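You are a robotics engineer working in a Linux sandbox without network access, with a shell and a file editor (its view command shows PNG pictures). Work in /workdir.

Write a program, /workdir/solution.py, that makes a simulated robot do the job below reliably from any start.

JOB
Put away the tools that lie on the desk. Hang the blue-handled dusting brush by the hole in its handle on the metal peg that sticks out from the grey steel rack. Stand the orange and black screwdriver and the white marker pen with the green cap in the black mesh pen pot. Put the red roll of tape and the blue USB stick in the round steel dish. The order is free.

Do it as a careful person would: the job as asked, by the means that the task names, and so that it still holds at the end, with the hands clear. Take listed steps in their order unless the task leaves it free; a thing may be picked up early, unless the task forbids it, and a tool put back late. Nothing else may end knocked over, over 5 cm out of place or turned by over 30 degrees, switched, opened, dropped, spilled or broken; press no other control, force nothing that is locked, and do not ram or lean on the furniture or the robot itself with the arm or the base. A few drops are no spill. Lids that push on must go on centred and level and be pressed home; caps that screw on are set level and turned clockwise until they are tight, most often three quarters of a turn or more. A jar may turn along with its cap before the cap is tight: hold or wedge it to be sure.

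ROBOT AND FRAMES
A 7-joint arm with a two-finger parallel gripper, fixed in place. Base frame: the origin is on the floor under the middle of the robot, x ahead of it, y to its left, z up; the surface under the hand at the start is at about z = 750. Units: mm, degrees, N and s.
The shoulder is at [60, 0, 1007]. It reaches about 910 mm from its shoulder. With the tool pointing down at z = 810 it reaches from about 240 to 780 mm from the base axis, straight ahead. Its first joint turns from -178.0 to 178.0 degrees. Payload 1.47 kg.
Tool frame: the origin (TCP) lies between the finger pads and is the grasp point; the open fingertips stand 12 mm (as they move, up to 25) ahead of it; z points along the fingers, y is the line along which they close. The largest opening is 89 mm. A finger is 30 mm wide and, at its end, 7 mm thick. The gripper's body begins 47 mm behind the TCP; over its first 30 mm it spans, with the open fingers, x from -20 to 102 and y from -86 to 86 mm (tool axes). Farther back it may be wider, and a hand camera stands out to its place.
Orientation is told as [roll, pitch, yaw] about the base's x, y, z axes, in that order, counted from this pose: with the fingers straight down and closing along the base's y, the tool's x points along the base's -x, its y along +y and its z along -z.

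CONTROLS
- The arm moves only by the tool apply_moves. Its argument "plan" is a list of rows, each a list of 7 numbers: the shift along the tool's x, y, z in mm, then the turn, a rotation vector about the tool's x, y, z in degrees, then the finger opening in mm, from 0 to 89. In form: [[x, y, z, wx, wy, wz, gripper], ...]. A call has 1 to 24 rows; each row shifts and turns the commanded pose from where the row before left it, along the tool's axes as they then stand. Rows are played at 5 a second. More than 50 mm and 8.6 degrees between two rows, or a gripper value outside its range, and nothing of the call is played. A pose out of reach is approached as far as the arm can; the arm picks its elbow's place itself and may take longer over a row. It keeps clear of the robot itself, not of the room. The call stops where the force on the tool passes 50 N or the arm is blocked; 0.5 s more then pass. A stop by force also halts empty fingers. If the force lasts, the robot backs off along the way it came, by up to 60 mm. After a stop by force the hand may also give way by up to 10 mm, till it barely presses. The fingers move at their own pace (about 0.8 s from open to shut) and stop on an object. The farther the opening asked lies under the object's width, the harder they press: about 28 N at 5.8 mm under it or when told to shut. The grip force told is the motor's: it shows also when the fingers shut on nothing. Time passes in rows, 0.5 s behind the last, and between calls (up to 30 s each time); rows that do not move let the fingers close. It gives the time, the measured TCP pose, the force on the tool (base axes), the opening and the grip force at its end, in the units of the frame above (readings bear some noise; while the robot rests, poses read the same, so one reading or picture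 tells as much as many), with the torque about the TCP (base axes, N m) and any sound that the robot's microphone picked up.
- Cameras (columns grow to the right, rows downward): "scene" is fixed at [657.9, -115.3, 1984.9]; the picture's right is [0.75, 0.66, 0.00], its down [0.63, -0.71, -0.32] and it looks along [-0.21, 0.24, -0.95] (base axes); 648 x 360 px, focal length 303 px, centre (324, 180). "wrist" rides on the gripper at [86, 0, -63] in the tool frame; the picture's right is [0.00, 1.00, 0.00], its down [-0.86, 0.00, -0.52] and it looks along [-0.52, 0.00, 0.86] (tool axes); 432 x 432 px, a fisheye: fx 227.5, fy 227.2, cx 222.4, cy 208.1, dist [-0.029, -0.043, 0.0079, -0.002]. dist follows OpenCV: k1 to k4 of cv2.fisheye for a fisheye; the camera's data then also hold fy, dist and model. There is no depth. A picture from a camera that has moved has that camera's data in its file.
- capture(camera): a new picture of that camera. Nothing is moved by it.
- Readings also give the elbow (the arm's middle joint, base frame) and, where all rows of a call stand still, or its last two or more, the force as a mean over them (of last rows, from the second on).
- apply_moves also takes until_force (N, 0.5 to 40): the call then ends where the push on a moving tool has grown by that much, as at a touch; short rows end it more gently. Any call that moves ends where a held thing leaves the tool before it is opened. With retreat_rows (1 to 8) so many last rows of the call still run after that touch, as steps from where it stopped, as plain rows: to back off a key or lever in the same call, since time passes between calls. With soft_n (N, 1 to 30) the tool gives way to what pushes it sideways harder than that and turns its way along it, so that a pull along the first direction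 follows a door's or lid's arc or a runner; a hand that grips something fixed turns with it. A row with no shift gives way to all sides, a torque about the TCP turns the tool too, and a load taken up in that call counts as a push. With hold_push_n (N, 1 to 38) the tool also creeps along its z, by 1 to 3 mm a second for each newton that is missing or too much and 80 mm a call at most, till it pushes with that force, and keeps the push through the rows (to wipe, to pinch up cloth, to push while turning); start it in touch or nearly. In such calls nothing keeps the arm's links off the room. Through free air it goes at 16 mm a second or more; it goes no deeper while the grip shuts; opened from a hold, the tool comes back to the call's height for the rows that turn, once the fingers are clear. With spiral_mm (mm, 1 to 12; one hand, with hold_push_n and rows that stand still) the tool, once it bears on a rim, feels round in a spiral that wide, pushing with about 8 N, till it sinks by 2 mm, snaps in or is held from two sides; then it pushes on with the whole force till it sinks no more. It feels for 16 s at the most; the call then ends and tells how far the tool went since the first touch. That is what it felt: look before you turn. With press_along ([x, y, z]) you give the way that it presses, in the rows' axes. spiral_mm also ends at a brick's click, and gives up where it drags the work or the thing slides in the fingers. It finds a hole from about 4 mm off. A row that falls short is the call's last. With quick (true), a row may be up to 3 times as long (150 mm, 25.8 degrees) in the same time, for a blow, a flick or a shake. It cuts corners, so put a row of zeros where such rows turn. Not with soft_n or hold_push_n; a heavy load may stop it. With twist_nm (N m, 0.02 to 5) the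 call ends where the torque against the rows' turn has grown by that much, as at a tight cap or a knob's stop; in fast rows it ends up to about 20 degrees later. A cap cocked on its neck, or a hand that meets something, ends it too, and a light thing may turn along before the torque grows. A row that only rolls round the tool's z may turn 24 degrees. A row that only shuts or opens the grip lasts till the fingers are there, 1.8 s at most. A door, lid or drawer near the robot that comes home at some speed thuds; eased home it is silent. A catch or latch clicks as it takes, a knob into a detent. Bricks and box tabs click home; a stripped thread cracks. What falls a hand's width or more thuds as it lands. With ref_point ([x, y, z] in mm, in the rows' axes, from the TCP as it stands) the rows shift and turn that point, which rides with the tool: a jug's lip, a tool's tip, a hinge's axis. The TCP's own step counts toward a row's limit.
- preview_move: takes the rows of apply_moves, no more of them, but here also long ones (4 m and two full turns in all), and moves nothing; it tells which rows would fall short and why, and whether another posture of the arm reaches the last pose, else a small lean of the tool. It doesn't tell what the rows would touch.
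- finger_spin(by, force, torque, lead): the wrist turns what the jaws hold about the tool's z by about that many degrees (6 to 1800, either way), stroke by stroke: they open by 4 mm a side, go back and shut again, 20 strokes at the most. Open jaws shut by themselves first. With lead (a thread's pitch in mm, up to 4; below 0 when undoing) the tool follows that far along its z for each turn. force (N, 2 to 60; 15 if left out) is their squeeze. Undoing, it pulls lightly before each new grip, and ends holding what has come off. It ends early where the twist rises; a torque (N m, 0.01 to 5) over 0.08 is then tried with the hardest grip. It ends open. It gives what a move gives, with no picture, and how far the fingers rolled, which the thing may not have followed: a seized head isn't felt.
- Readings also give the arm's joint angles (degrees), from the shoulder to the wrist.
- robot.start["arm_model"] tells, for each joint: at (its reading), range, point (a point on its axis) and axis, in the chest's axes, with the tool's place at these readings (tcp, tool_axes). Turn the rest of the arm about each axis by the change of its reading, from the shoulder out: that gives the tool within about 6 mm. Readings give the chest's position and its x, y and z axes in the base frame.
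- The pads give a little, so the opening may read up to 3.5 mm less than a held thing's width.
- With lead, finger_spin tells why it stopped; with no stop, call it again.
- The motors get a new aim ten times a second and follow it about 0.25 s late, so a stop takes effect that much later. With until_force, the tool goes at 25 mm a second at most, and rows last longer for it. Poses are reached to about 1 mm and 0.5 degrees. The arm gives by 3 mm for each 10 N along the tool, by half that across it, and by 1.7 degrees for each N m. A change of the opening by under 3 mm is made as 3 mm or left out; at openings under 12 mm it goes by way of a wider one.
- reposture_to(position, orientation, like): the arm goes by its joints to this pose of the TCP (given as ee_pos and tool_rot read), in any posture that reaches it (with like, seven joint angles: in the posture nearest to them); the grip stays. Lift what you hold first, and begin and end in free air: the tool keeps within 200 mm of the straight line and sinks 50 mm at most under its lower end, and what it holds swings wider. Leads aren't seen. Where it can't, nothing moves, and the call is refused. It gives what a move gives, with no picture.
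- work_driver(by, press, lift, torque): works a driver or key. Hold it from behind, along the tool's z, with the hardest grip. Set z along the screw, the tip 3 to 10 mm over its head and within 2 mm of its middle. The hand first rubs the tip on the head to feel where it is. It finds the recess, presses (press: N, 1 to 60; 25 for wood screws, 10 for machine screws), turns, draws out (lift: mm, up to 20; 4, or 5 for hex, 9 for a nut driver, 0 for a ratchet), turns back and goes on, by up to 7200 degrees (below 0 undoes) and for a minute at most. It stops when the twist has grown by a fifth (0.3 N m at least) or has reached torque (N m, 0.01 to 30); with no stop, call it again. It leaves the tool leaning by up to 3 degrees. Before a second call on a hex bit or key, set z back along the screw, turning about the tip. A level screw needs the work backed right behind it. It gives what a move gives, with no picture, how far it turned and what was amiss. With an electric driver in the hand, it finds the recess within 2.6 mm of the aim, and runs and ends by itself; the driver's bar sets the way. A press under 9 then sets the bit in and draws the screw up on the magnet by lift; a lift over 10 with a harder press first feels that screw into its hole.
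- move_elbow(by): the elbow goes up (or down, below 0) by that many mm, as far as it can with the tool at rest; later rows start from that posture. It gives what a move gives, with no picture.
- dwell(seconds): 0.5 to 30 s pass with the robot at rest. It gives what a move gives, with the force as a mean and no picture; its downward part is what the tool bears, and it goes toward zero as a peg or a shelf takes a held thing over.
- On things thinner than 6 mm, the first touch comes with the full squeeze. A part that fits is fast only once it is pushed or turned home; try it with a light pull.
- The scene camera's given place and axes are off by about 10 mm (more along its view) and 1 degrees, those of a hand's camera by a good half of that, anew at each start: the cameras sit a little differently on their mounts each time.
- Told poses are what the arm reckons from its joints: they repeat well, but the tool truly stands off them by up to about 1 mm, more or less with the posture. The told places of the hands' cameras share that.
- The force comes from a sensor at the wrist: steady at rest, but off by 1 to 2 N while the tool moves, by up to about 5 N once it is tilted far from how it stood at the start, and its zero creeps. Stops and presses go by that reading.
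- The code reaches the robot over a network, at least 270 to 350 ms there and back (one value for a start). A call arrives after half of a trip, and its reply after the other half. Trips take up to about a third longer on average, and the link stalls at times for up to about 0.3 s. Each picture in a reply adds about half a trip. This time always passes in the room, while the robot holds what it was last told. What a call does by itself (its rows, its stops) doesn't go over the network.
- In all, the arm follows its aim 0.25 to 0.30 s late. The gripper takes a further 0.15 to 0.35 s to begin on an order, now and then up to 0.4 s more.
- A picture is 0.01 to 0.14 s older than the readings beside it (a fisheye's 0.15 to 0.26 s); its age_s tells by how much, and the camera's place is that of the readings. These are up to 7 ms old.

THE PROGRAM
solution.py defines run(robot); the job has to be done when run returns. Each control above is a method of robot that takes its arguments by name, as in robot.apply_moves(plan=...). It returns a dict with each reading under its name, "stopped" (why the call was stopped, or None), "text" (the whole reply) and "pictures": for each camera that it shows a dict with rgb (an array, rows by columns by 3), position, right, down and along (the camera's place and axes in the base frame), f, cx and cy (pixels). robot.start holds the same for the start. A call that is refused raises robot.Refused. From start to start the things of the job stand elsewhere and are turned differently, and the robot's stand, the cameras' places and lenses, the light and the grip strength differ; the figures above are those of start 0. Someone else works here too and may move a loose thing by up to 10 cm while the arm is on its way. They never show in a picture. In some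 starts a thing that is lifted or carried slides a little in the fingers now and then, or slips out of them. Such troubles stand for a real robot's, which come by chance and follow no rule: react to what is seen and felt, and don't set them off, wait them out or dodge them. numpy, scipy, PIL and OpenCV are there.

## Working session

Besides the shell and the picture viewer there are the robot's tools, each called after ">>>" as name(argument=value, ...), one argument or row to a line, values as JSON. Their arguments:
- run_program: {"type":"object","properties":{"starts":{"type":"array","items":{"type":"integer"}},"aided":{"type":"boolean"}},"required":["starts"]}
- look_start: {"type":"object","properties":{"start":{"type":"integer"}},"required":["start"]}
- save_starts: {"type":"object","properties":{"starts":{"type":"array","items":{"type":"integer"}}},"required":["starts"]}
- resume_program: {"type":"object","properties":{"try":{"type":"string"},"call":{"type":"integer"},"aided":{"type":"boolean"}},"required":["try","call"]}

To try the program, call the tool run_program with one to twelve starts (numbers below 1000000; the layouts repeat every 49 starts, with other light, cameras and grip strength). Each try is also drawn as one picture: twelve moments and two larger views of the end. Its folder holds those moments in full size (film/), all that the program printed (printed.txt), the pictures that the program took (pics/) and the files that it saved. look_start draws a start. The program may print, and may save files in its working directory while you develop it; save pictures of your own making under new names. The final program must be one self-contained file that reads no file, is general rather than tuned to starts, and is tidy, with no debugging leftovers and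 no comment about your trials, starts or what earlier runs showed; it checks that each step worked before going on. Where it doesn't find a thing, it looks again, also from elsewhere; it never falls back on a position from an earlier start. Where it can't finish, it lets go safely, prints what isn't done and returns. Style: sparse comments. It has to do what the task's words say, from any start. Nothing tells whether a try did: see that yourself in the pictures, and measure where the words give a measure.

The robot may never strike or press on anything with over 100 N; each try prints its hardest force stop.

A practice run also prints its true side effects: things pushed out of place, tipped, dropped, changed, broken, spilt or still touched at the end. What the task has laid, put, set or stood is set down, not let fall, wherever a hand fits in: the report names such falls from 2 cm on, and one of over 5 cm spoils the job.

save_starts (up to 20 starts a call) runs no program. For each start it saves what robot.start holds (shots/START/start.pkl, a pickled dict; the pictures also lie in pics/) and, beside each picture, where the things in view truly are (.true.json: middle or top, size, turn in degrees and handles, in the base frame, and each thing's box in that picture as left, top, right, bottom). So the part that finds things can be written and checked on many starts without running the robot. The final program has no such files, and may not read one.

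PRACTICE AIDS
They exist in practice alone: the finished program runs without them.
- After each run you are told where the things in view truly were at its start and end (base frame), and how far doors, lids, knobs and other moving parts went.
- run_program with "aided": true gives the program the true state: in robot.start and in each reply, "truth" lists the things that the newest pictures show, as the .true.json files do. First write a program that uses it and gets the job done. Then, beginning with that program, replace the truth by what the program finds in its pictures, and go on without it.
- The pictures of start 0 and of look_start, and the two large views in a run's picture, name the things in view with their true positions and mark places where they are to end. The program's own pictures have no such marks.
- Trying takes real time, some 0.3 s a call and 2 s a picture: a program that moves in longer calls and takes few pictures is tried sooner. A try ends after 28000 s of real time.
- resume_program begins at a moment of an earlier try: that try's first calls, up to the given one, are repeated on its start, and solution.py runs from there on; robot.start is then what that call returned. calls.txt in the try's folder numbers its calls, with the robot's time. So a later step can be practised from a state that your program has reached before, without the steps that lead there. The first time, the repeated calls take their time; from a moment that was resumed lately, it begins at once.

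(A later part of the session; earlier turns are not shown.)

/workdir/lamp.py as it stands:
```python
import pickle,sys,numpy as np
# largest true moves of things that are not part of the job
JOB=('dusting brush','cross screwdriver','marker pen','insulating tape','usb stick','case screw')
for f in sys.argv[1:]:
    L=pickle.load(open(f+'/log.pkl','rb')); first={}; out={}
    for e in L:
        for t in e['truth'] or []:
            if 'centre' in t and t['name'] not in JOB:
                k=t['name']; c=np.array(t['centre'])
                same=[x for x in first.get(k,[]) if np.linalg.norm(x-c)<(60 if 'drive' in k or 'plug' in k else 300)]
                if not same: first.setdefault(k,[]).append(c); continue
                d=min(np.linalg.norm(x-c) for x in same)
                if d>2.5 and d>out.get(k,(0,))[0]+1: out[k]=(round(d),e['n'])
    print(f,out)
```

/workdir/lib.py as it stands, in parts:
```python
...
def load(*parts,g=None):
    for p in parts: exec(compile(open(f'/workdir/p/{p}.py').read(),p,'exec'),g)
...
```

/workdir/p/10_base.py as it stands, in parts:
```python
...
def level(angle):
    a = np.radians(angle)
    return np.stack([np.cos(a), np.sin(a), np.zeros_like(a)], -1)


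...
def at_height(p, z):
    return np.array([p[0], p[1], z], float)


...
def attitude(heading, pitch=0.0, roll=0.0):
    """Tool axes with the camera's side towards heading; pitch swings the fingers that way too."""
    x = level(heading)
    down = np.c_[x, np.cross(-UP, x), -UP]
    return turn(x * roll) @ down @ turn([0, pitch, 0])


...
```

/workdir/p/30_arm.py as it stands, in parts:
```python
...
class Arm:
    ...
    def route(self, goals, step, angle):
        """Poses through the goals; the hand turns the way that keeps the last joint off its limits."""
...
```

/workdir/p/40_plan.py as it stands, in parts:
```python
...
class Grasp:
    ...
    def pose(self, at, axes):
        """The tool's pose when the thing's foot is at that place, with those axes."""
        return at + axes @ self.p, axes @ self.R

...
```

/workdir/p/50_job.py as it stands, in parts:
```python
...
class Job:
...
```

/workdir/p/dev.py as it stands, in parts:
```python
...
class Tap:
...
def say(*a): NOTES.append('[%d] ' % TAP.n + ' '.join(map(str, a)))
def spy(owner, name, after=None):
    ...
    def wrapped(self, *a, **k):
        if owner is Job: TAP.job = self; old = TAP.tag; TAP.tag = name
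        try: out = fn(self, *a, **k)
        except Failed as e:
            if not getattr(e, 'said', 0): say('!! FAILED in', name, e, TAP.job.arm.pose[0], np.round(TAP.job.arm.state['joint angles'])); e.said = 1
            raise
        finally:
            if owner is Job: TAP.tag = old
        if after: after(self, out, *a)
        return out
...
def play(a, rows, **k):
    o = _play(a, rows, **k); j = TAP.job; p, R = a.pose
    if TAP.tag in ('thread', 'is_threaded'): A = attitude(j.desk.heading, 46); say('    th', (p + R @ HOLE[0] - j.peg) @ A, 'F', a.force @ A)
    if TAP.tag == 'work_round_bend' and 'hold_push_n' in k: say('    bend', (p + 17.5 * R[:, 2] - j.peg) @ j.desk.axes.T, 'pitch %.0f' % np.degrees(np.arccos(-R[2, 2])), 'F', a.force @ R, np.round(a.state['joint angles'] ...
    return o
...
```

View /workdir/v/a.png

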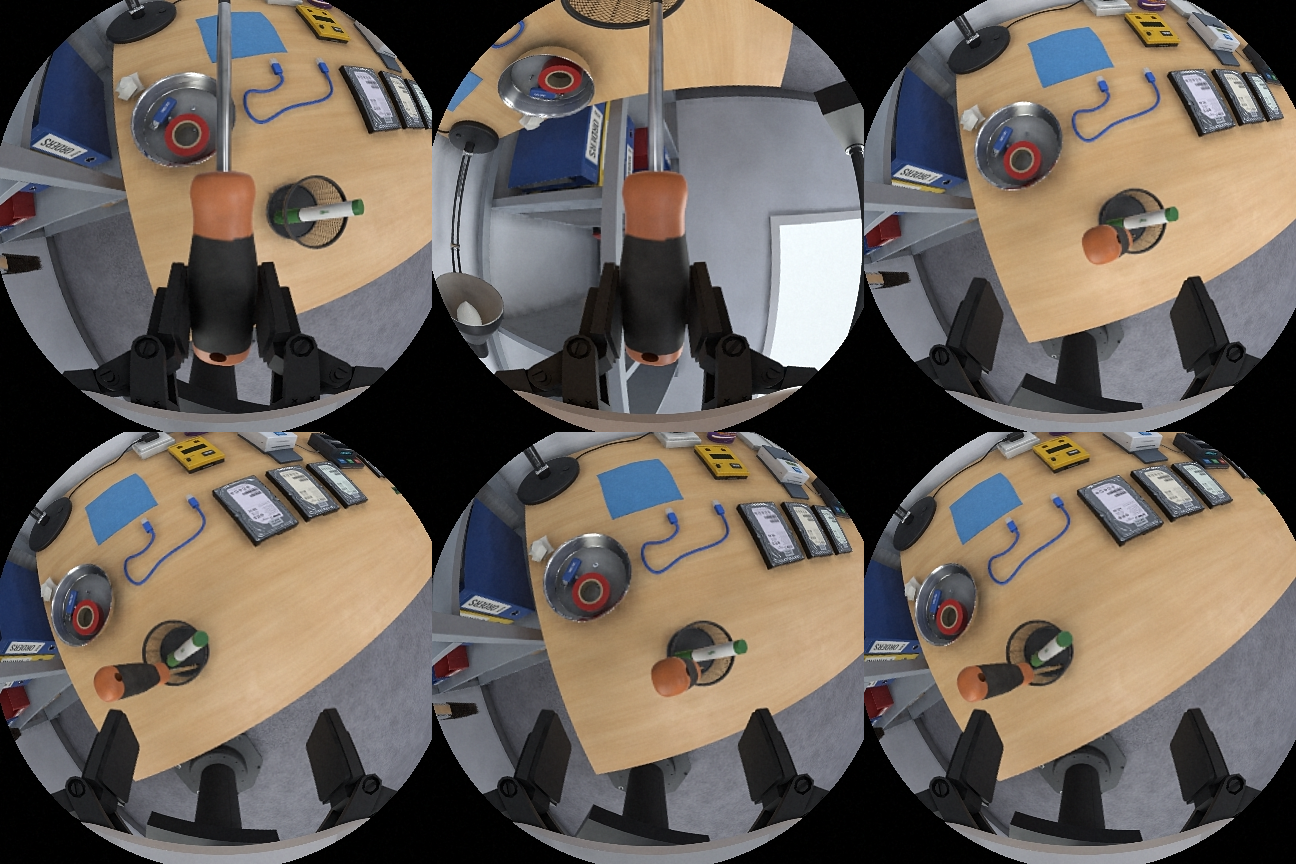

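>>> run_program(
  starts=[17,18,20,21,22,24,25,26],
  aided=true,
)

```text
start 17: the program ran to its end; ended at 548 s after 275 calls; force stops 0; side effects: none; picture: runs/032_start17/film.png
truly, at the start (base frame, mm): dusting brush middle [341.0, 308.0, 758.0], turned -153.0 degrees; rack peg top [332.0, 516.0, 1124.0], turned -45.0 degrees; cross screwdriver middle [543.0, 37.0, 765.0], turned 119.0 degrees; pen pot middle [577.0, 215.0, 799.0], turned -94.0 degrees; marker pen middle [670.0, -116.0, 759.0], turned 89.0 degrees; insulating tape middle [793.0, -45.0, 759.0], turned -35.0 degrees; steel parts dish middle [534.0, 442.0, 771.0], turned -45.0 degrees; usb stick middle [474.0, 276.0, 754.0], turned -45.0 degrees
truly, at the end (base frame, mm): dusting brush middle [314.0, 498.0, 1020.0], turned -138.0 degrees; rack peg top [332.0, 516.0, 1124.0], turned -45.0 degrees; cross screwdriver middle [566.0, 201.0, 845.0], turned 88.0 degrees; pen pot middle [576.0, 215.0, 799.0], turned -95.0 degrees; marker pen middle [579.0, 225.0, 817.0], turned 86.0 degrees; insulating tape middle [531.0, 416.0, 773.0], turned -166.0 degrees; steel parts dish middle [534.0, 442.0, 771.0], turned -45.0 degrees; usb stick middle [520.0, 475.0, 768.0], turned -165.0 degrees; paper ball middle [548.0, 566.0, 768.0]; patch lead middle [667.0, 326.0, 753.0]; left patch plug middle [713.0, 374.0, 757.0], turned -45.0 degrees; microfibre cloth middle [768.0, 475.0, 751.0], its own corners [[660.0, 471.0, 751.0], [769.0, 371.0, 751.0], [871.0, 477.0, 751.0], [762.0, 577.0, 751.0]], 100% lying open; desk lamp middle [682.0, 613.0, 978.0], turned -25.0 degrees; right patch plug middle [783.0, 303.0, 757.0], turned -45.0 degrees; desk lamp switch middle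 [755.0, 658.0, 772.0], slid to -0.0 (shut 0.0, open 2.0); hard drive middle [797.0, 182.0, 760.0], turned -43.0 degrees
truly, parts that move: desk lamp switch slides from 0 (shut) to 2 (open) mm: -0 at the start, -0 to -0 on the way, -0 at the end; dock clone button slides from 0 (shut) to 2 (open) mm: -0 at the start, -0 to -0 on the way, -0 at the end; label print button slides from 0 (shut) to 2 (open) mm: -0 at the start, -0 to -0 on the way, -0 at the end; dock test button slides from 0 (shut) to 2 (open) mm: -0 at the start, -0 to -0 on the way, -0 at the end; cable tester power switch slides from 0 (shut) to 12 (open) mm: 0 at the start, 0 to 0 on the way, 0 at the end; cable test button slides from 0 (shut) to 2 (open) mm: -0 at the start, -0 to -0 on the way, -0 at the end
Trouble: stopped in row 13: the held thing left the tool; the commanded pose is now the measured one
Trouble: stopped in row 5: the held thing left the tool; the commanded pose is now the measured one

start 18: the program ran to its end; ended at 403 s after 212 calls; force stops 0; side effects: none; picture: runs/032_start18/film.png
truly, at the start (base frame, mm): dusting brush middle [370.0, 200.0, 758.0], turned -35.0 degrees; rack peg top [332.0, 446.0, 1124.0], turned -45.0 degrees; cross screwdriver middle [559.0, -49.0, 765.0], turned -45.0 degrees; pen pot middle [616.0, 145.0, 799.0], turned -110.0 degrees; marker pen middle [690.0, 29.0, 759.0], turned -65.0 degrees; insulating tape middle [747.0, -106.0, 759.0], turned 136.0 degrees; steel parts dish middle [534.0, 371.0, 771.0], turned -45.0 degrees; usb stick middle [487.0, 250.0, 754.0], turned -151.0 degrees; flat screwdriver middle [311.0, 637.0, 1295.0], turned -45.0 degrees
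truly, at the end (base frame, mm): dusting brush middle [299.0, 413.0, 1022.0], turned -137.0 degrees; rack peg top [332.0, 446.0, 1124.0], turned -45.0 degrees; cross screwdriver middle [601.0, 134.0, 846.0], turned 76.0 degrees; pen pot middle [615.0, 145.0, 799.0], turned -111.0 degrees; marker pen middle [620.0, 155.0, 818.0], turned 69.0 degrees; insulating tape middle [524.0, 347.0, 773.0], turned -165.0 degrees; steel parts dish middle [534.0, 371.0, 771.0], turned -45.0 degrees; usb stick middle [528.0, 407.0, 768.0], turned -180.0 degrees; paper ball middle [548.0, 496.0, 768.0]; patch lead middle [667.0, 256.0, 753.0]; left patch plug middle [713.0, 303.0, 757.0], turned -45.0 degrees; microfibre cloth middle [768.0, 404.0, 751.0], its own corners [[660.0, 400.0, 751.0], [769.0, 301.0, 751.0], [871.0, 407.0, 751.0], [762.0, 506.0, 751.0]], 100% lying open; desk lamp middle [682.0, 542.0, 978.0], turned -25.0 degrees; right patch plug middle [783.0, 232.0, 757.0], turned -45.0 degrees; desk lamp switch middle [755.0, 587.0, 772.0], slid to -0.0 (shut 0.0, open 2.0); hard drive middle [797.0, 111.0, 760.0], turned -43.0 degrees
truly, parts that move: desk lamp switch slides from 0 (shut) to 2 (open) mm: -0 at the start, -0 to -0 on the way, -0 at the end; cable test button slides from 0 (shut) to 2 (open) mm: -0 at the start, -0 to -0 on the way, -0 at the end; cable tester power switch slides from 0 (shut) to 12 (open) mm: 0 at the start, 0 to 0 on the way, 0 at the end; label print button slides from 0 (shut) to 2 (open) mm: -0 at the start, -0 to -0 on the way, -0 at the end

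start 20: the program ran to its end; ended at 431 s after 220 calls; force stops 0; side effects: none; picture: runs/032_start20/film.png
truly, at the start (base frame, mm): dusting brush middle [401.0, 151.0, 758.0], turned -55.0 degrees; rack peg top [368.0, 481.0, 1124.0], turned -45.0 degrees; cross screwdriver middle [709.0, -107.0, 765.0], turned -130.0 degrees; pen pot middle [595.0, 137.0, 799.0], turned -20.0 degrees; marker pen middle [725.0, 70.0, 759.0], turned 165.0 degrees; insulating tape middle [627.0, -44.0, 759.0], turned 111.0 degrees; steel parts dish middle [569.0, 407.0, 771.0], turned -45.0 degrees; usb stick middle [493.0, 202.0, 754.0], turned -7.0 degrees; flat screwdriver middle [346.0, 672.0, 1295.0], turned -45.0 degrees
truly, at the end (base frame, mm): dusting brush middle [340.0, 455.0, 1021.0], turned -141.0 degrees; rack peg top [368.0, 481.0, 1124.0], turned -45.0 degrees; cross screwdriver middle [607.0, 124.0, 846.0], turned -102.0 degrees; pen pot middle [592.0, 115.0, 799.0], turned -25.0 degrees; marker pen middle [587.0, 121.0, 816.0], turned 87.0 degrees; insulating tape middle [558.0, 381.0, 773.0], turned 171.0 degrees; steel parts dish middle [569.0, 407.0, 771.0], turned -45.0 degrees; usb stick middle [570.0, 442.0, 768.0], turned 0.0 degrees; case screw middle [565.0, 386.0, 768.0], turned 55.0 degrees; case screw middle [563.0, 425.0, 768.0], turned -26.0 degrees; case screw middle [596.0, 408.0, 768.0], turned 170.0 degrees; paper ball middle [584.0, 531.0, 768.0]; patch lead middle [702.0, 291.0, 753.0]; left patch plug middle [748.0, 338.0, 757.0], turned -45.0 degrees; microfibre cloth middle [803.0, 440.0, 751.0], its own corners [[695.0, 436.0, 751.0], [804.0, 336.0, 751.0], [906.0, 442.0, 751.0], [798.0, 542.0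, 751.0]], 100% lying open; desk lamp middle [718.0, 577.0, 978.0], turned -25.0 degrees
truly, parts that move: desk lamp switch slides from 0 (shut) to 2 (open) mm: -0 at the start, -0 to -0 on the way, -0 at the end; cable test button slides from 0 (shut) to 2 (open) mm: -0 at the start, -0 to -0 on the way, -0 at the end; cable tester power switch slides from 0 (shut) to 12 (open) mm: 0 at the start, 0 to 0 on the way, 0 at the end; label print button slides from 0 (shut) to 2 (open) mm: -0 at the start, -0 to -0 on the way, -0 at the end; dock clone button slides from 0 (shut) to 2 (open) mm: -0 at the start, -0 to -0 on the way, -0 at the end

start 21: the program ran to its end; ended at 536 s after 280 calls; force stops 0; side effects: none; picture: runs/032_start21/film.png
truly, at the start (base frame, mm): dusting brush middle [376.0, 180.0, 758.0], turned -50.0 degrees; rack peg top [332.0, 516.0, 1124.0], turned -45.0 degrees; cross screwdriver middle [636.0, -89.0, 765.0], turned 143.0 degrees; pen pot middle [554.0, 223.0, 799.0], turned 127.0 degrees; marker pen middle [512.0, 44.0, 759.0], turned -94.0 degrees; insulating tape middle [658.0, 136.0, 759.0], turned -88.0 degrees; steel parts dish middle [534.0, 442.0, 771.0], turned -45.0 degrees; usb stick middle [412.0, 313.0, 754.0], turned -171.0 degrees
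truly, at the end (base frame, mm): dusting brush middle [305.0, 490.0, 1021.0], turned -139.0 degrees; rack peg top [332.0, 516.0, 1124.0], turned -45.0 degrees; cross screwdriver middle [568.0, 229.0, 844.0], turned -152.0 degrees; pen pot middle [554.0, 223.0, 799.0], turned 127.0 degrees; marker pen middle [550.0, 239.0, 821.0], turned 113.0 degrees; insulating tape middle [516.0, 421.0, 773.0], turned -30.0 degrees; steel parts dish middle [534.0, 442.0, 771.0], turned -45.0 degrees; usb stick middle [526.0, 478.0, 768.0], turned -180.0 degrees; paper ball middle [549.0, 566.0, 768.0]; patch lead middle [667.0, 326.0, 753.0]; left patch plug middle [713.0, 373.0, 757.0], turned -45.0 degrees; microfibre cloth middle [768.0, 475.0, 751.0], its own corners [[660.0, 471.0, 751.0], [769.0, 371.0, 751.0], [871.0, 477.0, 751.0], [763.0, 577.0, 751.0]], 100% lying open; desk lamp middle [683.0, 612.0, 978.0], turned -25.0 degrees; right patch plug middle [783.0, 303.0, 757.0], turned -45.0 degrees; desk lamp switch middle [755.0, 658.0, 772.0], slid to -0.0 (shut 0.0, open 2.0); hard drive middle [797.0, 182.0, 760.0], turned -43.0 degrees
truly, parts that move: desk lamp switch slides from 0 (shut) to 2 (open) mm: -0 at the start, -0 to -0 on the way, -0 at the end; cable tester power switch slides from 0 (shut) to 12 (open) mm: 0 at the start, 0 to 0 on the way, 0 at the end; cable test button slides from 0 (shut) to 2 (open) mm: -0 at the start, -0 to -0 on the way, -0 at the end; label print button slides from 0 (shut) to 2 (open) mm: -0 at the start, -0 to -0 on the way, -0 at the end; dock clone button slides from 0 (shut) to 2 (open) mm: -0 at the start, -0 to -0 on the way, -0 at the end; dock test button slides from 0 (shut) to 2 (open) mm: -0 at the start, -0 to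 -0 on the way, -0 at the end; dock erase button slides from 0 (shut) to 2 (open) mm: -0 at the start, -0 to -0 on the way, -0 at the end
Trouble: the tape has slipped out
Trouble: the marker does not reach the pot's floor
Trouble: the marker is nowhere to be seen

start 22: the program ran to its end; ended at 438 s after 230 calls; force stops 0; side effects: none; picture: runs/032_start22/film.png
truly, at the start (base frame, mm): dusting brush middle [452.0, 183.0, 758.0], turned -68.0 degrees; rack peg top [403.0, 516.0, 1124.0], turned -45.0 degrees; cross screwdriver middle [752.0, -21.0, 765.0], turned -124.0 degrees; pen pot middle [664.0, 248.0, 799.0], turned -16.0 degrees; marker pen middle [791.0, -86.0, 759.0], turned 53.0 degrees; insulating tape middle [702.0, 110.0, 759.0], turned -142.0 degrees; steel parts dish middle [604.0, 442.0, 771.0], turned -45.0 degrees; usb stick middle [523.0, 351.0, 754.0], turned 18.0 degrees
truly, at the end (base frame, mm): dusting brush middle [373.0, 487.0, 1022.0], turned -137.0 degrees; rack peg top [403.0, 516.0, 1124.0], turned -45.0 degrees; cross screwdriver middle [692.0, 249.0, 851.0], turned 139.0 degrees; pen pot middle [664.0, 248.0, 799.0], turned -16.0 degrees; marker pen middle [667.0, 244.0, 815.0], turned 135.0 degrees; insulating tape middle [604.0, 467.0, 773.0], turned -51.0 degrees; steel parts dish middle [604.0, 442.0, 771.0], turned -45.0 degrees; usb stick middle [630.0, 415.0, 768.0], turned 30.0 degrees; case screw middle [597.0, 463.0, 768.0], turned -25.0 degrees; paper ball middle [619.0, 566.0, 768.0]; patch lead middle [738.0, 327.0, 753.0]; left patch plug middle [783.0, 374.0, 757.0], turned -45.0 degrees; microfibre cloth middle [838.0, 475.0, 751.0], its own corners [[731.0, 471.0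, 751.0], [839.0, 371.0, 751.0], [942.0, 477.0, 751.0], [833.0, 577.0, 751.0]], 100% lying open; desk lamp middle [753.0, 613.0, 978.0], turned -25.0 degrees; right patch plug middle [854.0, 303.0, 757.0], turned -45.0 degrees; desk lamp switch middle [826.0, 658.0, 772.0], slid to -0.0 (shut 0.0, open 2.0)
truly, parts that move: desk lamp switch slides from 0 (shut) to 2 (open) mm: -0 at the start, -0 to -0 on the way, -0 at the end; cable tester power switch slides from 0 (shut) to 12 (open) mm: 0 at the start, 0 to 0 on the way, 0 at the end; cable test button slides from 0 (shut) to 2 (open) mm: -0 at the start, -0 to -0 on the way, -0 at the end; dock clone button slides from 0 (shut) to 2 (open) mm: -0 at the start, -0 to -0 on the way, -0 at the end; dock test button slides from 0 (shut) to 2 (open) mm: -0 at the start, -0 to -0 on the way, -0 at the end; label print button slides from 0 (shut) to 2 (open) mm: -0 at the start, -0 to -0 on the way, -0 at the end

start 24: the program ran to its end; ended at 474 s after 250 calls; force stops 0; side effects: none; picture: runs/032_start24/film.png
truly, at the start (base frame, mm): dusting brush middle [463.0, 271.0, 758.0], turned 133.0 degrees; rack peg top [403.0, 516.0, 1124.0], turned -45.0 degrees; cross screwdriver middle [668.0, 156.0, 765.0], turned -136.0 degrees; pen pot middle [651.0, 250.0, 799.0], turned -46.0 degrees; marker pen middle [767.0, -62.0, 759.0], turned -137.0 degrees; insulating tape middle [682.0, -31.0, 759.0], turned 153.0 degrees; steel parts dish middle [605.0, 442.0, 771.0], turned -45.0 degrees; usb stick middle [499.0, 365.0, 754.0], turned 40.0 degrees
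truly, at the end (base frame, mm): dusting brush middle [376.0, 489.0, 1021.0], turned -133.0 degrees; rack peg top [403.0, 516.0, 1124.0], turned -45.0 degrees; cross screwdriver middle [652.0, 234.0, 844.0], turned 111.0 degrees; pen pot middle [650.0, 249.0, 799.0], turned -47.0 degrees; marker pen middle [653.0, 260.0, 818.0], turned 88.0 degrees; insulating tape middle [607.0, 416.0, 773.0], turned -101.0 degrees; steel parts dish middle [605.0, 442.0, 771.0], turned -45.0 degrees; usb stick middle [586.0, 474.0, 768.0], turned 30.0 degrees; case screw middle [598.0, 462.0, 768.0], turned -25.0 degrees; case screw middle [631.0, 443.0, 768.0], turned 170.0 degrees; paper ball middle [619.0, 566.0, 768.0]; patch lead middle [738.0, 326.0, 753.0]; left patch plug middle [783.0, 373.0, 757.0], turned -45.0 degrees; microfibre cloth middle [838.0, 475.0, 751.0], its own corners [[731.0, 471.0, 751.0], [839.0, 371.0, 751.0], [942.0, 477.0, 751.0], [833.0, 577.0, 751.0]], 100% lying open; desk lamp middle [753.0, 612.0, 978.0], turned -25.0 degrees; right patch plug middle [854.0, 303.0, 757.0], turned -45.0 degrees
truly, parts that move: desk lamp switch slides from 0 (shut) to 2 (open) mm: -0 at the start, -0 to -0 on the way, -0 at the end; dock clone button slides from 0 (shut) to 2 (open) mm: -0 at the start, -0 to -0 on the way, -0 at the end; cable tester power switch slides from 0 (shut) to 12 (open) mm: 0 at the start, 0 to 0 on the way, 0 at the end; cable test button slides from 0 (shut) to 2 (open) mm: -0 at the start, -0 to -0 on the way, -0 at the end
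Trouble: the USB stick has slipped out

start 25: the program ran to its end; ended at 491 s after 250 calls; force stops 0; side effects: none; picture: runs/032_start25/film.png
truly, at the start (base frame, mm): dusting brush middle [96.0, 405.0, 758.0], turned 134.0 degrees; rack peg top [85.0, 693.0, 1124.0], turned -45.0 degrees; cross screwdriver middle [366.0, 119.0, 765.0], turned -37.0 degrees; pen pot middle [358.0, 406.0, 799.0], turned 59.0 degrees; marker pen middle [431.0, 197.0, 759.0], turned -19.0 degrees; insulating tape middle [571.0, 121.0, 759.0], turned 167.0 degrees; steel parts dish middle [286.0, 619.0, 771.0], turned -45.0 degrees; usb stick middle [232.0, 482.0, 754.0], turned 44.0 degrees
truly, at the end (base frame, mm): dusting brush middle [66.0, 674.0, 1020.0], turned -137.0 degrees; rack peg top [85.0, 693.0, 1124.0], turned -45.0 degrees; cross screwdriver middle [363.0, 392.0, 844.0], turned 128.0 degrees; pen pot middle [357.0, 406.0, 799.0], turned 59.0 degrees; marker pen middle [359.0, 414.0, 815.0], turned 120.0 degrees; insulating tape middle [277.0, 595.0, 773.0], turned -119.0 degrees; steel parts dish middle [286.0, 619.0, 771.0], turned -45.0 degrees; usb stick middle [292.0, 654.0, 768.0], turned 0.0 degrees; case screw middle [282.0, 598.0, 768.0], turned 55.0 degrees; paper ball middle [301.0, 743.0, 768.0]; patch lead middle [420.0, 503.0, 753.0]; left patch plug middle [465.0, 550.0, 757.0], turned -45.0 degrees; microfibre cloth middle [520.0, 652.0, 751.0], its own corners [[412.0, 648.0, 751.0], [521.0, 548.0, 751.0], [623.0, 654.0, 751.0], [515.0, 754.0, 751.0]], 100% lying open; desk lamp middle [435.0, 789.0, 978.0], turned -25.0 degrees; right patch plug middle [536.0, 480.0, 757.0], turned -45.0 degrees; desk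 lamp switch middle [508.0, 835.0, 772.0], slid to -0.0 (shut 0.0, open 2.0)
truly, parts that move: desk lamp switch slides from 0 (shut) to 2 (open) mm: -0 at the start, -0 to -0 on the way, -0 at the end; cable test button slides from 0 (shut) to 2 (open) mm: -0 at the start, -0 to -0 on the way, -0 at the end; cable tester power switch slides from 0 (shut) to 12 (open) mm: 0 at the start, 0 to 0 on the way, 0 at the end; label print button slides from 0 (shut) to 2 (open) mm: -0 at the start, -0 to -0 on the way, -0 at the end
Trouble: the arm fell short

start 26: the program ran to its end; ended at 421 s after 216 calls; force stops 0; side effects: none; picture: runs/032_start26/film.png
truly, at the start (base frame, mm): dusting brush middle [421.0, 287.0, 758.0], turned -43.0 degrees; rack peg top [403.0, 516.0, 1124.0], turned -45.0 degrees; cross screwdriver middle [640.0, 35.0, 765.0], turned 130.0 degrees; pen pot middle [660.0, 179.0, 799.0], turned -167.0 degrees; marker pen middle [757.0, -98.0, 759.0], turned 63.0 degrees; insulating tape middle [849.0, -1.0, 759.0], turned -69.0 degrees; steel parts dish middle [604.0, 442.0, 771.0], turned -45.0 degrees; usb stick middle [546.0, 319.0, 754.0], turned -12.0 degrees
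truly, at the end (base frame, mm): dusting brush middle [384.0, 498.0, 1020.0], turned -135.0 degrees; rack peg top [403.0, 516.0, 1124.0], turned -45.0 degrees; cross screwdriver middle [647.0, 190.0, 846.0], turned -74.0 degrees; pen pot middle [660.0, 179.0, 799.0], turned -167.0 degrees; marker pen middle [667.0, 173.0, 816.0], turned 134.0 degrees; insulating tape middle [587.0, 422.0, 773.0], turned -24.0 degrees; steel parts dish middle [604.0, 442.0, 771.0], turned -45.0 degrees; usb stick middle [604.0, 478.0, 768.0], turned 15.0 degrees; case screw middle [631.0, 444.0, 768.0], turned 170.0 degrees; paper ball middle [619.0, 566.0, 768.0]; patch lead middle [738.0, 327.0, 753.0]; left patch plug middle [783.0, 374.0, 757.0], turned -45.0 degrees; microfibre cloth middle [838.0, 475.0, 751.0], its own corners [[731.0, 471.0, 751.0], [839.0, 371.0, 751.0], [942.0, 477.0, 751.0], [833.0, 577.0, 751.0]], 100% lying open; desk lamp middle [753.0, 613.0, 978.0], turned -25.0 degrees; right patch plug middle [854.0, 303.0, 757.0], turned -45.0 degrees; desk lamp switch middle [826.0, 658.0, 772.0], slid to -0.0 (shut 0.0, open 2.0)
truly, parts that move: desk lamp switch slides from 0 (shut) to 2 (open) mm: -0 at the start, -0 to -0 on the way, -0 at the end; label print button slides from 0 (shut) to 2 (open) mm: -0 at the start, -0 to -0 on the way, -0 at the end; dock clone button slides from 0 (shut) to 2 (open) mm: -0 at the start, -0 to -0 on the way, -0 at the end; cable test button slides from 0 (shut) to 2 (open) mm: -0 at the start, -0 to -0 on the way, -0 at the end; cable tester power switch slides from 0 (shut) to 12 (open) mm: 0 at the start, 0 to 0 on the way, 0 at the end
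```

```bash
cd /workdir && for d in runs/032_start*; do echo == $d; grep "!!\|unwound\|hangs False\|SHIFT\|stopped" $d/notes.txt | cut -c1-200; grep -c bend $d/notes.txt; done; python3 lamp.py runs/032_start*; for s in 20 21 22; do echo; echo S$s; sed -n '/grasp marker/,$p' runs/032_start$s/notes.txt | cut -c1-170 | grep -v "follow dish\|hangs\|inspect None\|inspect dish"; done
```

```text
== runs/032_start17
[29]    stopped: stopped in row 13: the held thing left the tool; the commanded pose is now the measured one
[29] !! FAILED in check_on stopped in row 13: the held thing left the tool; the commanded pose is now the measured one [552.2 232.4 899.8] [ 28.   7.  -3. 130.  15.  21. -18.]
[109]    stopped: stopped in row 5: the held thing left the tool; the commanded pose is now the measured one
[109] !! FAILED in sight_peg stopped in row 5: the held thing left the tool; the commanded pose is now the measured one [311.4 344.3 960.2] [-91.  20. 148. 139. -18.  46.  35.]
[115] unwound [ 15. -18.   0.  98.   0.  80.  -0.]
27
== runs/032_start18
20
== runs/032_start20
21
== runs/032_start21
[25]    stopped: stopped in row 5: the held thing left the tool; the commanded pose is now the measured one
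[25] !! FAILED in take the tape has slipped out [656.9 136.2 815.2] [ 28.  32. -16. 105.  10.  33.   8.]
[189]    stopped: stopped in row 11: the held thing left the tool; the commanded pose is now the measured one
[191] !! FAILED in stand_in_pot the marker does not reach the pot's floor [ 554.1  245.  1003.2] [ 19.   8.  -4. 108.  36.  61.  88.]
[228] !! FAILED in hunt the marker is nowhere to be seen [ 770.4 -141.2  980.5] [  1.  30. -15.  89.  14.  30.  -9.]
23
== runs/032_start22
21
== runs/032_start24
[54]    stopped: stopped in row 4: the held thing left the tool; the commanded pose is now the measured one
[58] !! FAILED in lay_in_dish the USB stick has slipped out [577.3 468.9 841.4] [ 52.  45. -13.  78.   9.  47.   8.]
22
== runs/032_start25
[86] !! FAILED in sight_peg the arm fell short [ -37.9  523.2 1068.5] [ 65.  -2.  47. 110. -34.  61. 104.]
22
== runs/032_start26
23
runs/032_start17 {}
runs/032_start18 {}
runs/032_start20 {'pen pot': (96, 19)}
runs/032_start21 {}
runs/032_start22 {}
runs/032_start24 {}
runs/032_start25 {}
runs/032_start26 {}

S20
[147] grasp marker 54 lean [ 0. -0.] yaw 180 open 38 bite 7.0 stretch 542 twist -24
[150]   follow marker 0.78 [-0.2 -2.1] -1 moved 1
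[154]   feel False z 777.5 F [-0.4  0.2 -0.3]
[156] took marker w 19.9
[159]    in hand [-0.8 -1.   0.1] tilt 28 vs 28 w 19.9
[159]   follow pen pot 0.51 [-0.9 -2.9] 0 moved 25
[165]    in hand [ 0.3 -0.1  0.3] tilt 80 vs 80 w 19.9
[165]   follow pen pot 0.51 [-0.9 -2.9] 0 moved None
[167]   feel True z 878.0 F [-0.5  2.2 -0.6]
[168] let go at [358.2 148.6 878. ] wrist [489. -77. 924.] lean 80 J [  2.  32. -18. 117.  91.  89.  32.]
[174]   follow pen pot 0.53 [-1.3 -2.8] 0 moved 1
[177]   follow pen pot 0.54 [-1.6 -1.1] 0 moved 2
[177] inspect pen pot left ['screwdriver'] specks  {'marker': [10.0, 24.0, 127.0]}
[178] grasp screwdriver -58 lean [ 0. 12.] yaw 0 open 51 bite 13.5 stretch 584 twist -126
[181]   follow screwdriver 0.28 [0.8 0.7] -1 moved 4
[185]   feel False z 779.7 F [-0.5  0.1 -0.8]
[187] took screwdriver w 33.6
[191]    in hand [ 1.1 -1.   0.3] tilt 40 vs 40 w 33.6
[191]   follow pen pot 0.52 [-0.7 -3.4] 0 moved 2
[196]    in hand [ 1.1 -0.5  0.5] tilt 76 vs 76 w 33.6
[196]   follow pen pot 0.52 [-0.7 -3.4] 0 moved None
[198]   feel True z 916.8 F [-0.6  2.4 -1.1]
[199] let go at [365.4 164.9 916.8] wrist [498. -64. 926.] lean 88 J [  2.  34. -19. 114.  96.  96.  34.]
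[205]   follow pen pot 0.44 [-0.9 -2.9] 0 moved 0
[208]   follow pen pot 0.45 [-1.3 -1.8] 0 moved 1
[208] inspect pen pot left [] specks  {'marker': [-4.0, 19.0, 130.0], 'screwdriver': [21.0, 50.0, 187.0]}
[211]   follow pen pot 0.43 [-1.3 -3. ] 0 moved 1
[214]   follow pen pot 0.44 [-1.5 -1.7] 0 moved 1
[214] inspect pen pot left [] specks  {'marker': [-5.0, 20.0, 130.0], 'screwdriver': [21.0, 50.0, 187.0]}
cpu 29

S21
[171] grasp marker 54 lean [ 0. 36.] yaw 180 open 38 bite 7.0 stretch 390 twist 87
[175]   follow marker 0.79 [0.7 1. ] -1 moved 2
[179]   feel False z 781.8 F [-0.2 -0.2  0.1]
[181] took marker w 20.5
[184]    in hand [-2.6  0.6  2.2] tilt 8 vs 9 w 20.1
[184]   follow pen pot 0.55 [ 0.  -1.2] 0 moved 2
[188]    in hand [-4.7 -0.6  4.9] tilt 72 vs 68 w 20.1
[188]   follow pen pot 0.50 [-0.6  0.1] 0 moved 1
[189]    stopped: stopped in row 11: the held thing left the tool; the commanded pose is now the measured one
[190]   feel True z 907.4 F [-0.2 -0.3  0. ]
[191] !! FAILED in stand_in_pot the marker does not reach the pot's floor [ 554.1  245.  1003.2] [ 19.   8.  -4. 108.  36.  61.  88.]
[193] let go at [ 262.6  219.  1003. ] wrist [ 362.  120. 1228.] lean 32 J [ 19.   8.  -4. 108.  36.  61.  88.]
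[204] grasp marker 54 lean [ 0. 14.] yaw 180 open 28 bite 7.0 stretch 482 twist -100
[207]   follow marker 0.46 [-47.4  74.5] 3 moved None
[228] !! FAILED in hunt the marker is nowhere to be seen [ 770.4 -141.2  980.5] [  1.  30. -15.  89.  14.  30.  -9.]
[239] grasp screwdriver -58 lean [ 0. -0.] yaw 180 open 51 bite 13.5 stretch 560 twist -26
[243]   follow screwdriver 0.45 [-1.9  2.4] -1 moved 4
[247]   feel False z 776.6 F [-0.1 -0.1 -0.2]
[249] took screwdriver w 33.4
[252]    in hand [2.4 0.4 0.7] tilt 27 vs 28 w 33.4
[252]   follow pen pot 0.55 [ 0.1 -1.1] 0 moved 0
[257]    in hand [2.6 0.6 0.4] tilt 64 vs 64 w 32.3
[257]   follow pen pot 0.55 [ 0.1 -1.1] 0 moved None
[259]   feel True z 905.0 F [-0.1 -0.4  0.5]
[260] let go at [286.3 229.8 904.8] wrist [ 224.   -1. 1019.] lean 64 J [ 62.  32. -49. 142. -25. -57.  32.]
[265]   follow pen pot 0.44 [-0.5 -0.8] 0 moved 1
[268]   follow pen pot 0.42 [-1.   0.2] 0 moved 1
[268] inspect pen pot left [] specks  {'marker': [-6.0, 22.0, 129.0], 'screwdriver': [52.0, 26.0, 185.0]}
[271]   follow pen pot 0.43 [-0.5 -0.9] 0 moved 1
[274]   follow pen pot 0.42 [-1.   0.2] 0 moved 1
[274] inspect pen pot left [] specks  {'marker': [-6.0, 22.0, 129.0], 'screwdriver': [52.0, 26.0, 185.0]}
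cpu 50

S22
[157] grasp marker -54 lean [  0. -36.] yaw 0 open 38 bite 7.0 stretch 579 twist 64
[161]   follow marker 0.81 [-2.3 -1.1] -0 moved 1
[165]   feel False z 781.7 F [0.1 0.2 0.1]
[167] took marker w 16.8
[170]    in hand [1.2 0.1 1.7] tilt 3 vs 3 w 16.8
[170]   follow pen pot 0.54 [-0.1 -1.5] 0 moved 2
[174]    in hand [0.8 0.1 1.7] tilt 68 vs 68 w 16.8
[174]   follow pen pot 0.51 [ 1. -1.] 0 moved 1
[176]   feel True z 884.9 F [-0.1  0.3 -0.3]
[177] let go at [310.4 249.5 884.8] wrist [ 171.  249. 1110.] lean 32 J [ 44.  36. -18.  88. -26.  51. -90.]
[183]   follow pen pot 0.49 [-0.4 -1. ] 0 moved 1
[187]   follow pen pot 0.55 [-0.8 -0.4] 0 moved 1
[187] inspect pen pot left ['screwdriver'] specks  {'marker': [23.0, -23.0, 124.0]}
[188] grasp screwdriver -58 lean [ 8. 12.] yaw 1 open 51 bite 11.5 stretch 592 twist -126
[193]   follow screwdriver 0.27 [1.8 2.2] -1 moved 4
[197]   feel False z 781.5 F [-0.1  0.1 -0. ]
[199] took screwdriver w 33.6
[203]    in hand [ 4.2 -0.   2.2] tilt 43 vs 45 w 33.6
[203]   follow pen pot 0.49 [ 0.1 -1.8] 0 moved 2
[207]    in hand [3.3 0.3 2. ] tilt 78 vs 76 w 33.6
[207]   follow pen pot 0.49 [ 0.1 -1.8] 0 moved None
[209]   feel True z 920.0 F [-0.2  0.3 -0.1]
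[210] let go at [306.9 268.9 920. ] wrist [ 44. 304. 928.] lean 88 J [ 48.  57.  -7.  71. -80.  91. -54.]
[215]   follow pen pot 0.42 [-0.5 -1.1] 0 moved 1
[218]   follow pen pot 0.47 [-1.  -0.2] 0 moved 1
[218] inspect pen pot left [] specks  {'marker': [22.0, -27.0, 123.0], 'screwdriver': [53.0, -23.0, 186.0]}
[221]   follow pen pot 0.41 [-0.3 -1.4] 0 moved 1
[224]   follow pen pot 0.47 [-1.1 -0. ] 0 moved 2
[224] inspect pen pot left [] specks  {'marker': [22.0, -27.0, 123.0], 'screwdriver': [53.0, -23.0, 186.0]}
cpu 30
```

```bash
cd /workdir && sed -n '/took brush/,/hole/p' runs/032_start25/notes.txt | cut -c1-200; sed -n '78,92p' runs/032_start25/calls.txt | cut -c1-220; grep -h "follow screwdriver" runs/03[12]*/notes.txt runs/029*/notes.txt | awk '{print $4}' | sort | tr '\n' ' '; python3 - <<'E'
import pickle,cv2,numpy as np
ims=[]
for f,n in (('032_start20',181),('032_start22',193),('032_start22',207),('032_start22',215),('032_start22',218),('032_start21',265)):
    L=pickle.load(open('runs/'+f+'/log.pkl','rb'))
    ims.append([e for e in L if e['n']==n][0]['pic']['rgb'][...,::-1])
cv2.imwrite('v/a.png',np.vstack([np.hstack(ims[:3]),np.hstack(ims[3:6])]))
E
```

```text
[85] took brush w 25.1
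[86] !! FAILED in sight_peg the arm fell short [ -37.9  523.2 1068.5] [ 65.  -2.  47. 110. -34.  61. 104.]
[92]   feel True z 777.5 F [ 0.1 -0.   0.8]
[93] let go at [122.1  49.3 777.5] wrist [ 121.   49. 1042.] lean 0 J [ 61.  11.  24. 141. -10.  29. -57.]
[106] grasp brush -40.5 lean [ 0. -0.] yaw 180 open 48 bite 6.5 stretch 337 twist 63
[110]   follow brush 0.61 [ 1.9 -1.1] -1 moved 5
[114]   feel False z 777.6 F [-0.1 -0.2  0.6]
[116] took brush w 25.1
[121]    in hand [1.4 0.  0.6] tilt 46 vs 46 w 25.1
[124]    in hand [2.1 0.5 0.6] tilt 46 vs 46 w 25.1
[124]   end score 9.4
[124] peg [-0.6  0.2 -1.3]
[124]   hole [62.9  0.4 11. ] swing 0.2
78 157.6 s dwell
79 157.8 s capture
80 161.2 s apply_moves
81 163.0 s apply_moves
82 166.8 s apply_moves
83 168.0 s apply_moves
84 169.7 s apply_moves
85 171.6 s apply_moves
86 175.5 s apply_moves
87 176.8 s apply_moves
88 177.5 s preview_move
89 183.0 s apply_moves
90 184.2 s move_elbow
91 188.0 s apply_moves
92 189.3 s apply_moves
0.27 0.28 0.40 0.41 0.42 0.42 0.44 0.45 0.46 0.47 0.48 0.49 0.49 0.49 0.50 0.51 0.52 0.52 0.53 0.53 0.54 
```

View /workdir/v/a.png

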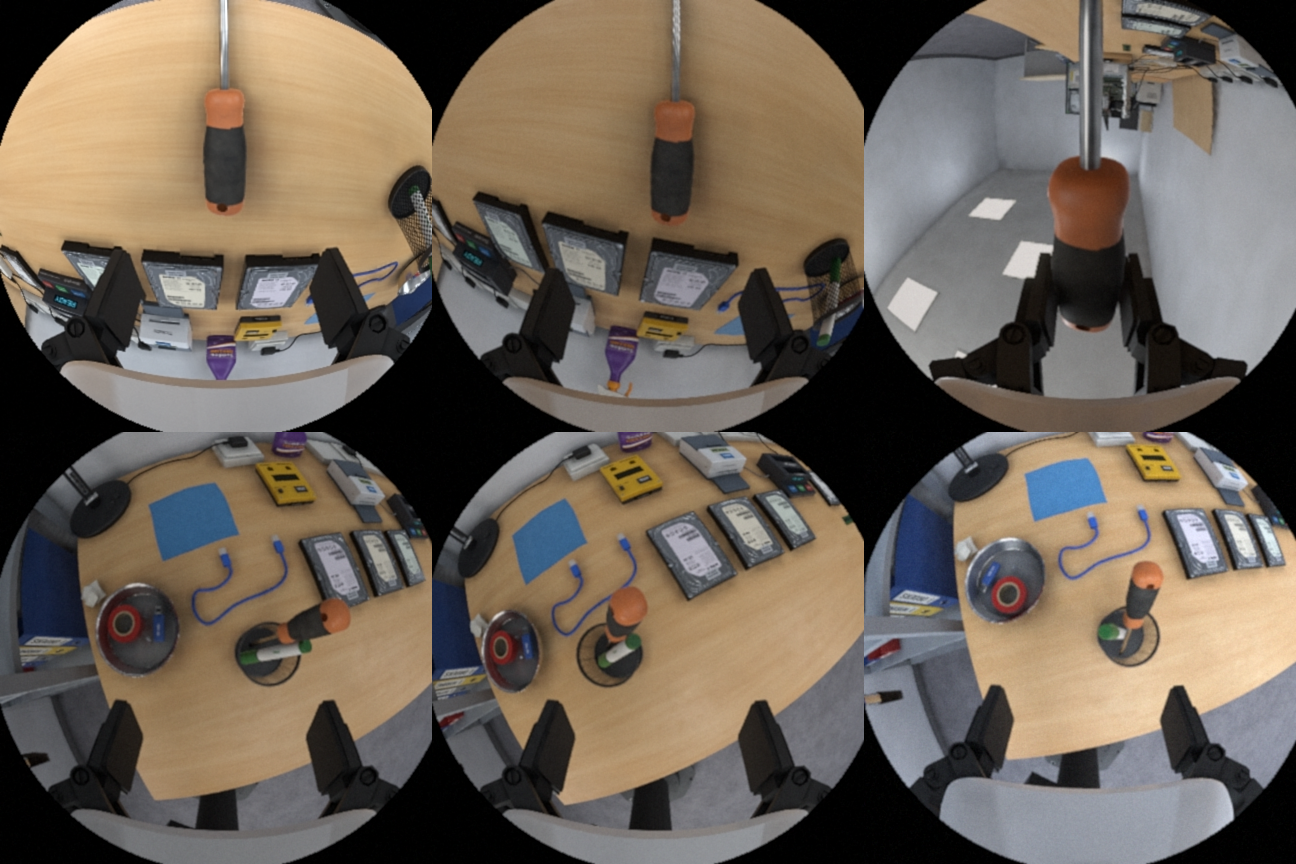

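```bash
cd /workdir && python3 - <<'E'
s=open('p/dev.py').read()
s=s.replace("e.said = 1\n","e.said = 1; 'short' in str(e) and say('!! text', TAP.last['text'][:600].replace('\\n', ' | '))\n")
open('p/dev.py','w').write(s)
E
cat > p/x_short.py <<'E'

def run(robot):
    global TAP
    TAP = Tap(robot); job = Job(TAP); TAP.job = job; arm = job.arm; arm.opening = 0.0
    print(arm.pose[0], arm.state['joint angles'], arm.state['elbow'])
    axes = attitude(45, 46)
    peg = np.array([52, 660, 1138.])
    p = peg - axes @ (61, 34, 44) - 90 * level(45)
    p0, R0 = arm.pose
    poses = arm.route([(at_height(p0, p0[2] + 60), R0), (p, axes)], 40, 7)
    rows = arm.rows(poses)
    print(len(rows), p, robot.preview_move(plan=rows[:24])['text'][:600])
    for i in range(0, len(rows), 4):
        arm.play(rows[i:i + 4]); print(i, arm.pose[0], poses[min(i + 4, len(rows))][0], np.round(arm.state['joint angles']), arm.state['elbow'], arm.state['stopped'])
    print(arm.state['text'][:700])
E
./mk.sh p/dev.py p/x_short.py; cat mk.sh
```

```text
cd /workdir; cat p/[1-9]*.py $@ > solution.py; python3 -c "import ast;ast.parse(open('solution.py').read())"
```

>>> resume_program(
  try="runs/032_start25",
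  call=85,
  aided=true,
)

```text
start 25: the program ran to its end; ended at 181 s after 6 calls; force stops 0; side effects: paint brush is still touched; picture: runs/033_start25/film.png
truly, at the start (base frame, mm): dusting brush middle [96.0, 405.0, 758.0], turned 134.0 degrees; rack peg top [85.0, 693.0, 1124.0], turned -45.0 degrees; cross screwdriver middle [366.0, 119.0, 765.0], turned -37.0 degrees; pen pot middle [358.0, 406.0, 799.0], turned 59.0 degrees; marker pen middle [431.0, 197.0, 759.0], turned -19.0 degrees; insulating tape middle [571.0, 121.0, 759.0], turned 167.0 degrees; steel parts dish middle [286.0, 619.0, 771.0], turned -45.0 degrees; usb stick middle [232.0, 482.0, 754.0], turned 44.0 degrees
truly, at the end (base frame, mm): dusting brush middle [-67.0, 525.0, 1040.0], turned -157.0 degrees; rack peg top [85.0, 693.0, 1124.0], turned -45.0 degrees; cross screwdriver middle [366.0, 119.0, 765.0], turned -37.0 degrees; pen pot middle [358.0, 406.0, 799.0], turned 59.0 degrees; marker pen middle [431.0, 197.0, 759.0], turned -19.0 degrees; insulating tape middle [277.0, 595.0, 773.0], turned -119.0 degrees; steel parts dish middle [286.0, 619.0, 771.0], turned -45.0 degrees; usb stick middle [292.0, 654.0, 768.0], turned 0.0 degrees; flat screwdriver middle [63.0, 884.0, 1295.0], turned -45.0 degrees
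truly, parts that move: label printer lid turns from 0 (shut) to 100 (open) degrees: -0 at the start, -0 to -0 on the way, -0 at the end
[122.9 378.5 816.5] [52.9, -0.7, 27.8, 145.8, 0.3, 35.0, 126.4] [66.1, 48.8, 1300.9]
17 [ -88.   568.1 1124.7] would fall short: row 15, 16, 17 (row 15: the arm would meet the robot's body; short by 25.0 mm and 7.0 degrees; another posture of the arm reaches the last pose)
0 [ 94.3 403.7 910.1] [ 94.8 403.8 909.6] [ 56. -13.  30. 140.   4.  47. 118.] [25.8, -3.1, 1302.9] None
4 [ 38.6 453.9 976.6] [ 38.5 454.3 975.8] [ 63. -13.  34. 132.  -9.  48. 112.] [22.0, -9.1, 1301.9] None
8 [ -18.   503.8 1043.1] [ -17.7  504.9 1042. ] [ 64.  -7.  43. 117. -27.  56. 106.] [29.0, 18.0, 1302.1] None
12 [ -46.2  529.5 1076.1] [ -74.   555.4 1108.1] [128.  -0. -14. 108. -39.  63. 102.] [39.8, 47.0, 1300.0] None
16 [ -45.7  529.6 1076.9] [ -88.   568.1 1124.7] [128.  -1. -14. 108. -39.  63. 102.] [40.9, 46.0, 1299.9] None
time: 180.6
ee_pos: [-45.7, 529.6, 1076.9]
tool_rot: [-13.2, 34.5, -156.9]
contact_force: [-0.7, -0.4, -1.1]
torque: [0.08, -0.13, -0.02]
grip_width: 25.1
finger_force: 27.7
joint angles: [128.1, -0.6, -14.5, 108.3, -38.7, 62.8, 101.7]
elbow: [40.9, 46.0, 1299.9]
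out of reach, approached as far as the arm can: row 1 (row 1: the arm would meet the robot's body; short by 24.0 mm and 7.0 degrees)
joints allow a turn about the tool's z of: [70.0, -270.0]
chest position: [0.0, 0.1, 1007.0]
chest axes: [[1.0, 0.0, 0.0], [0.0, 1.0, 0.0], [0.0, 0.0, 1.0]]
```

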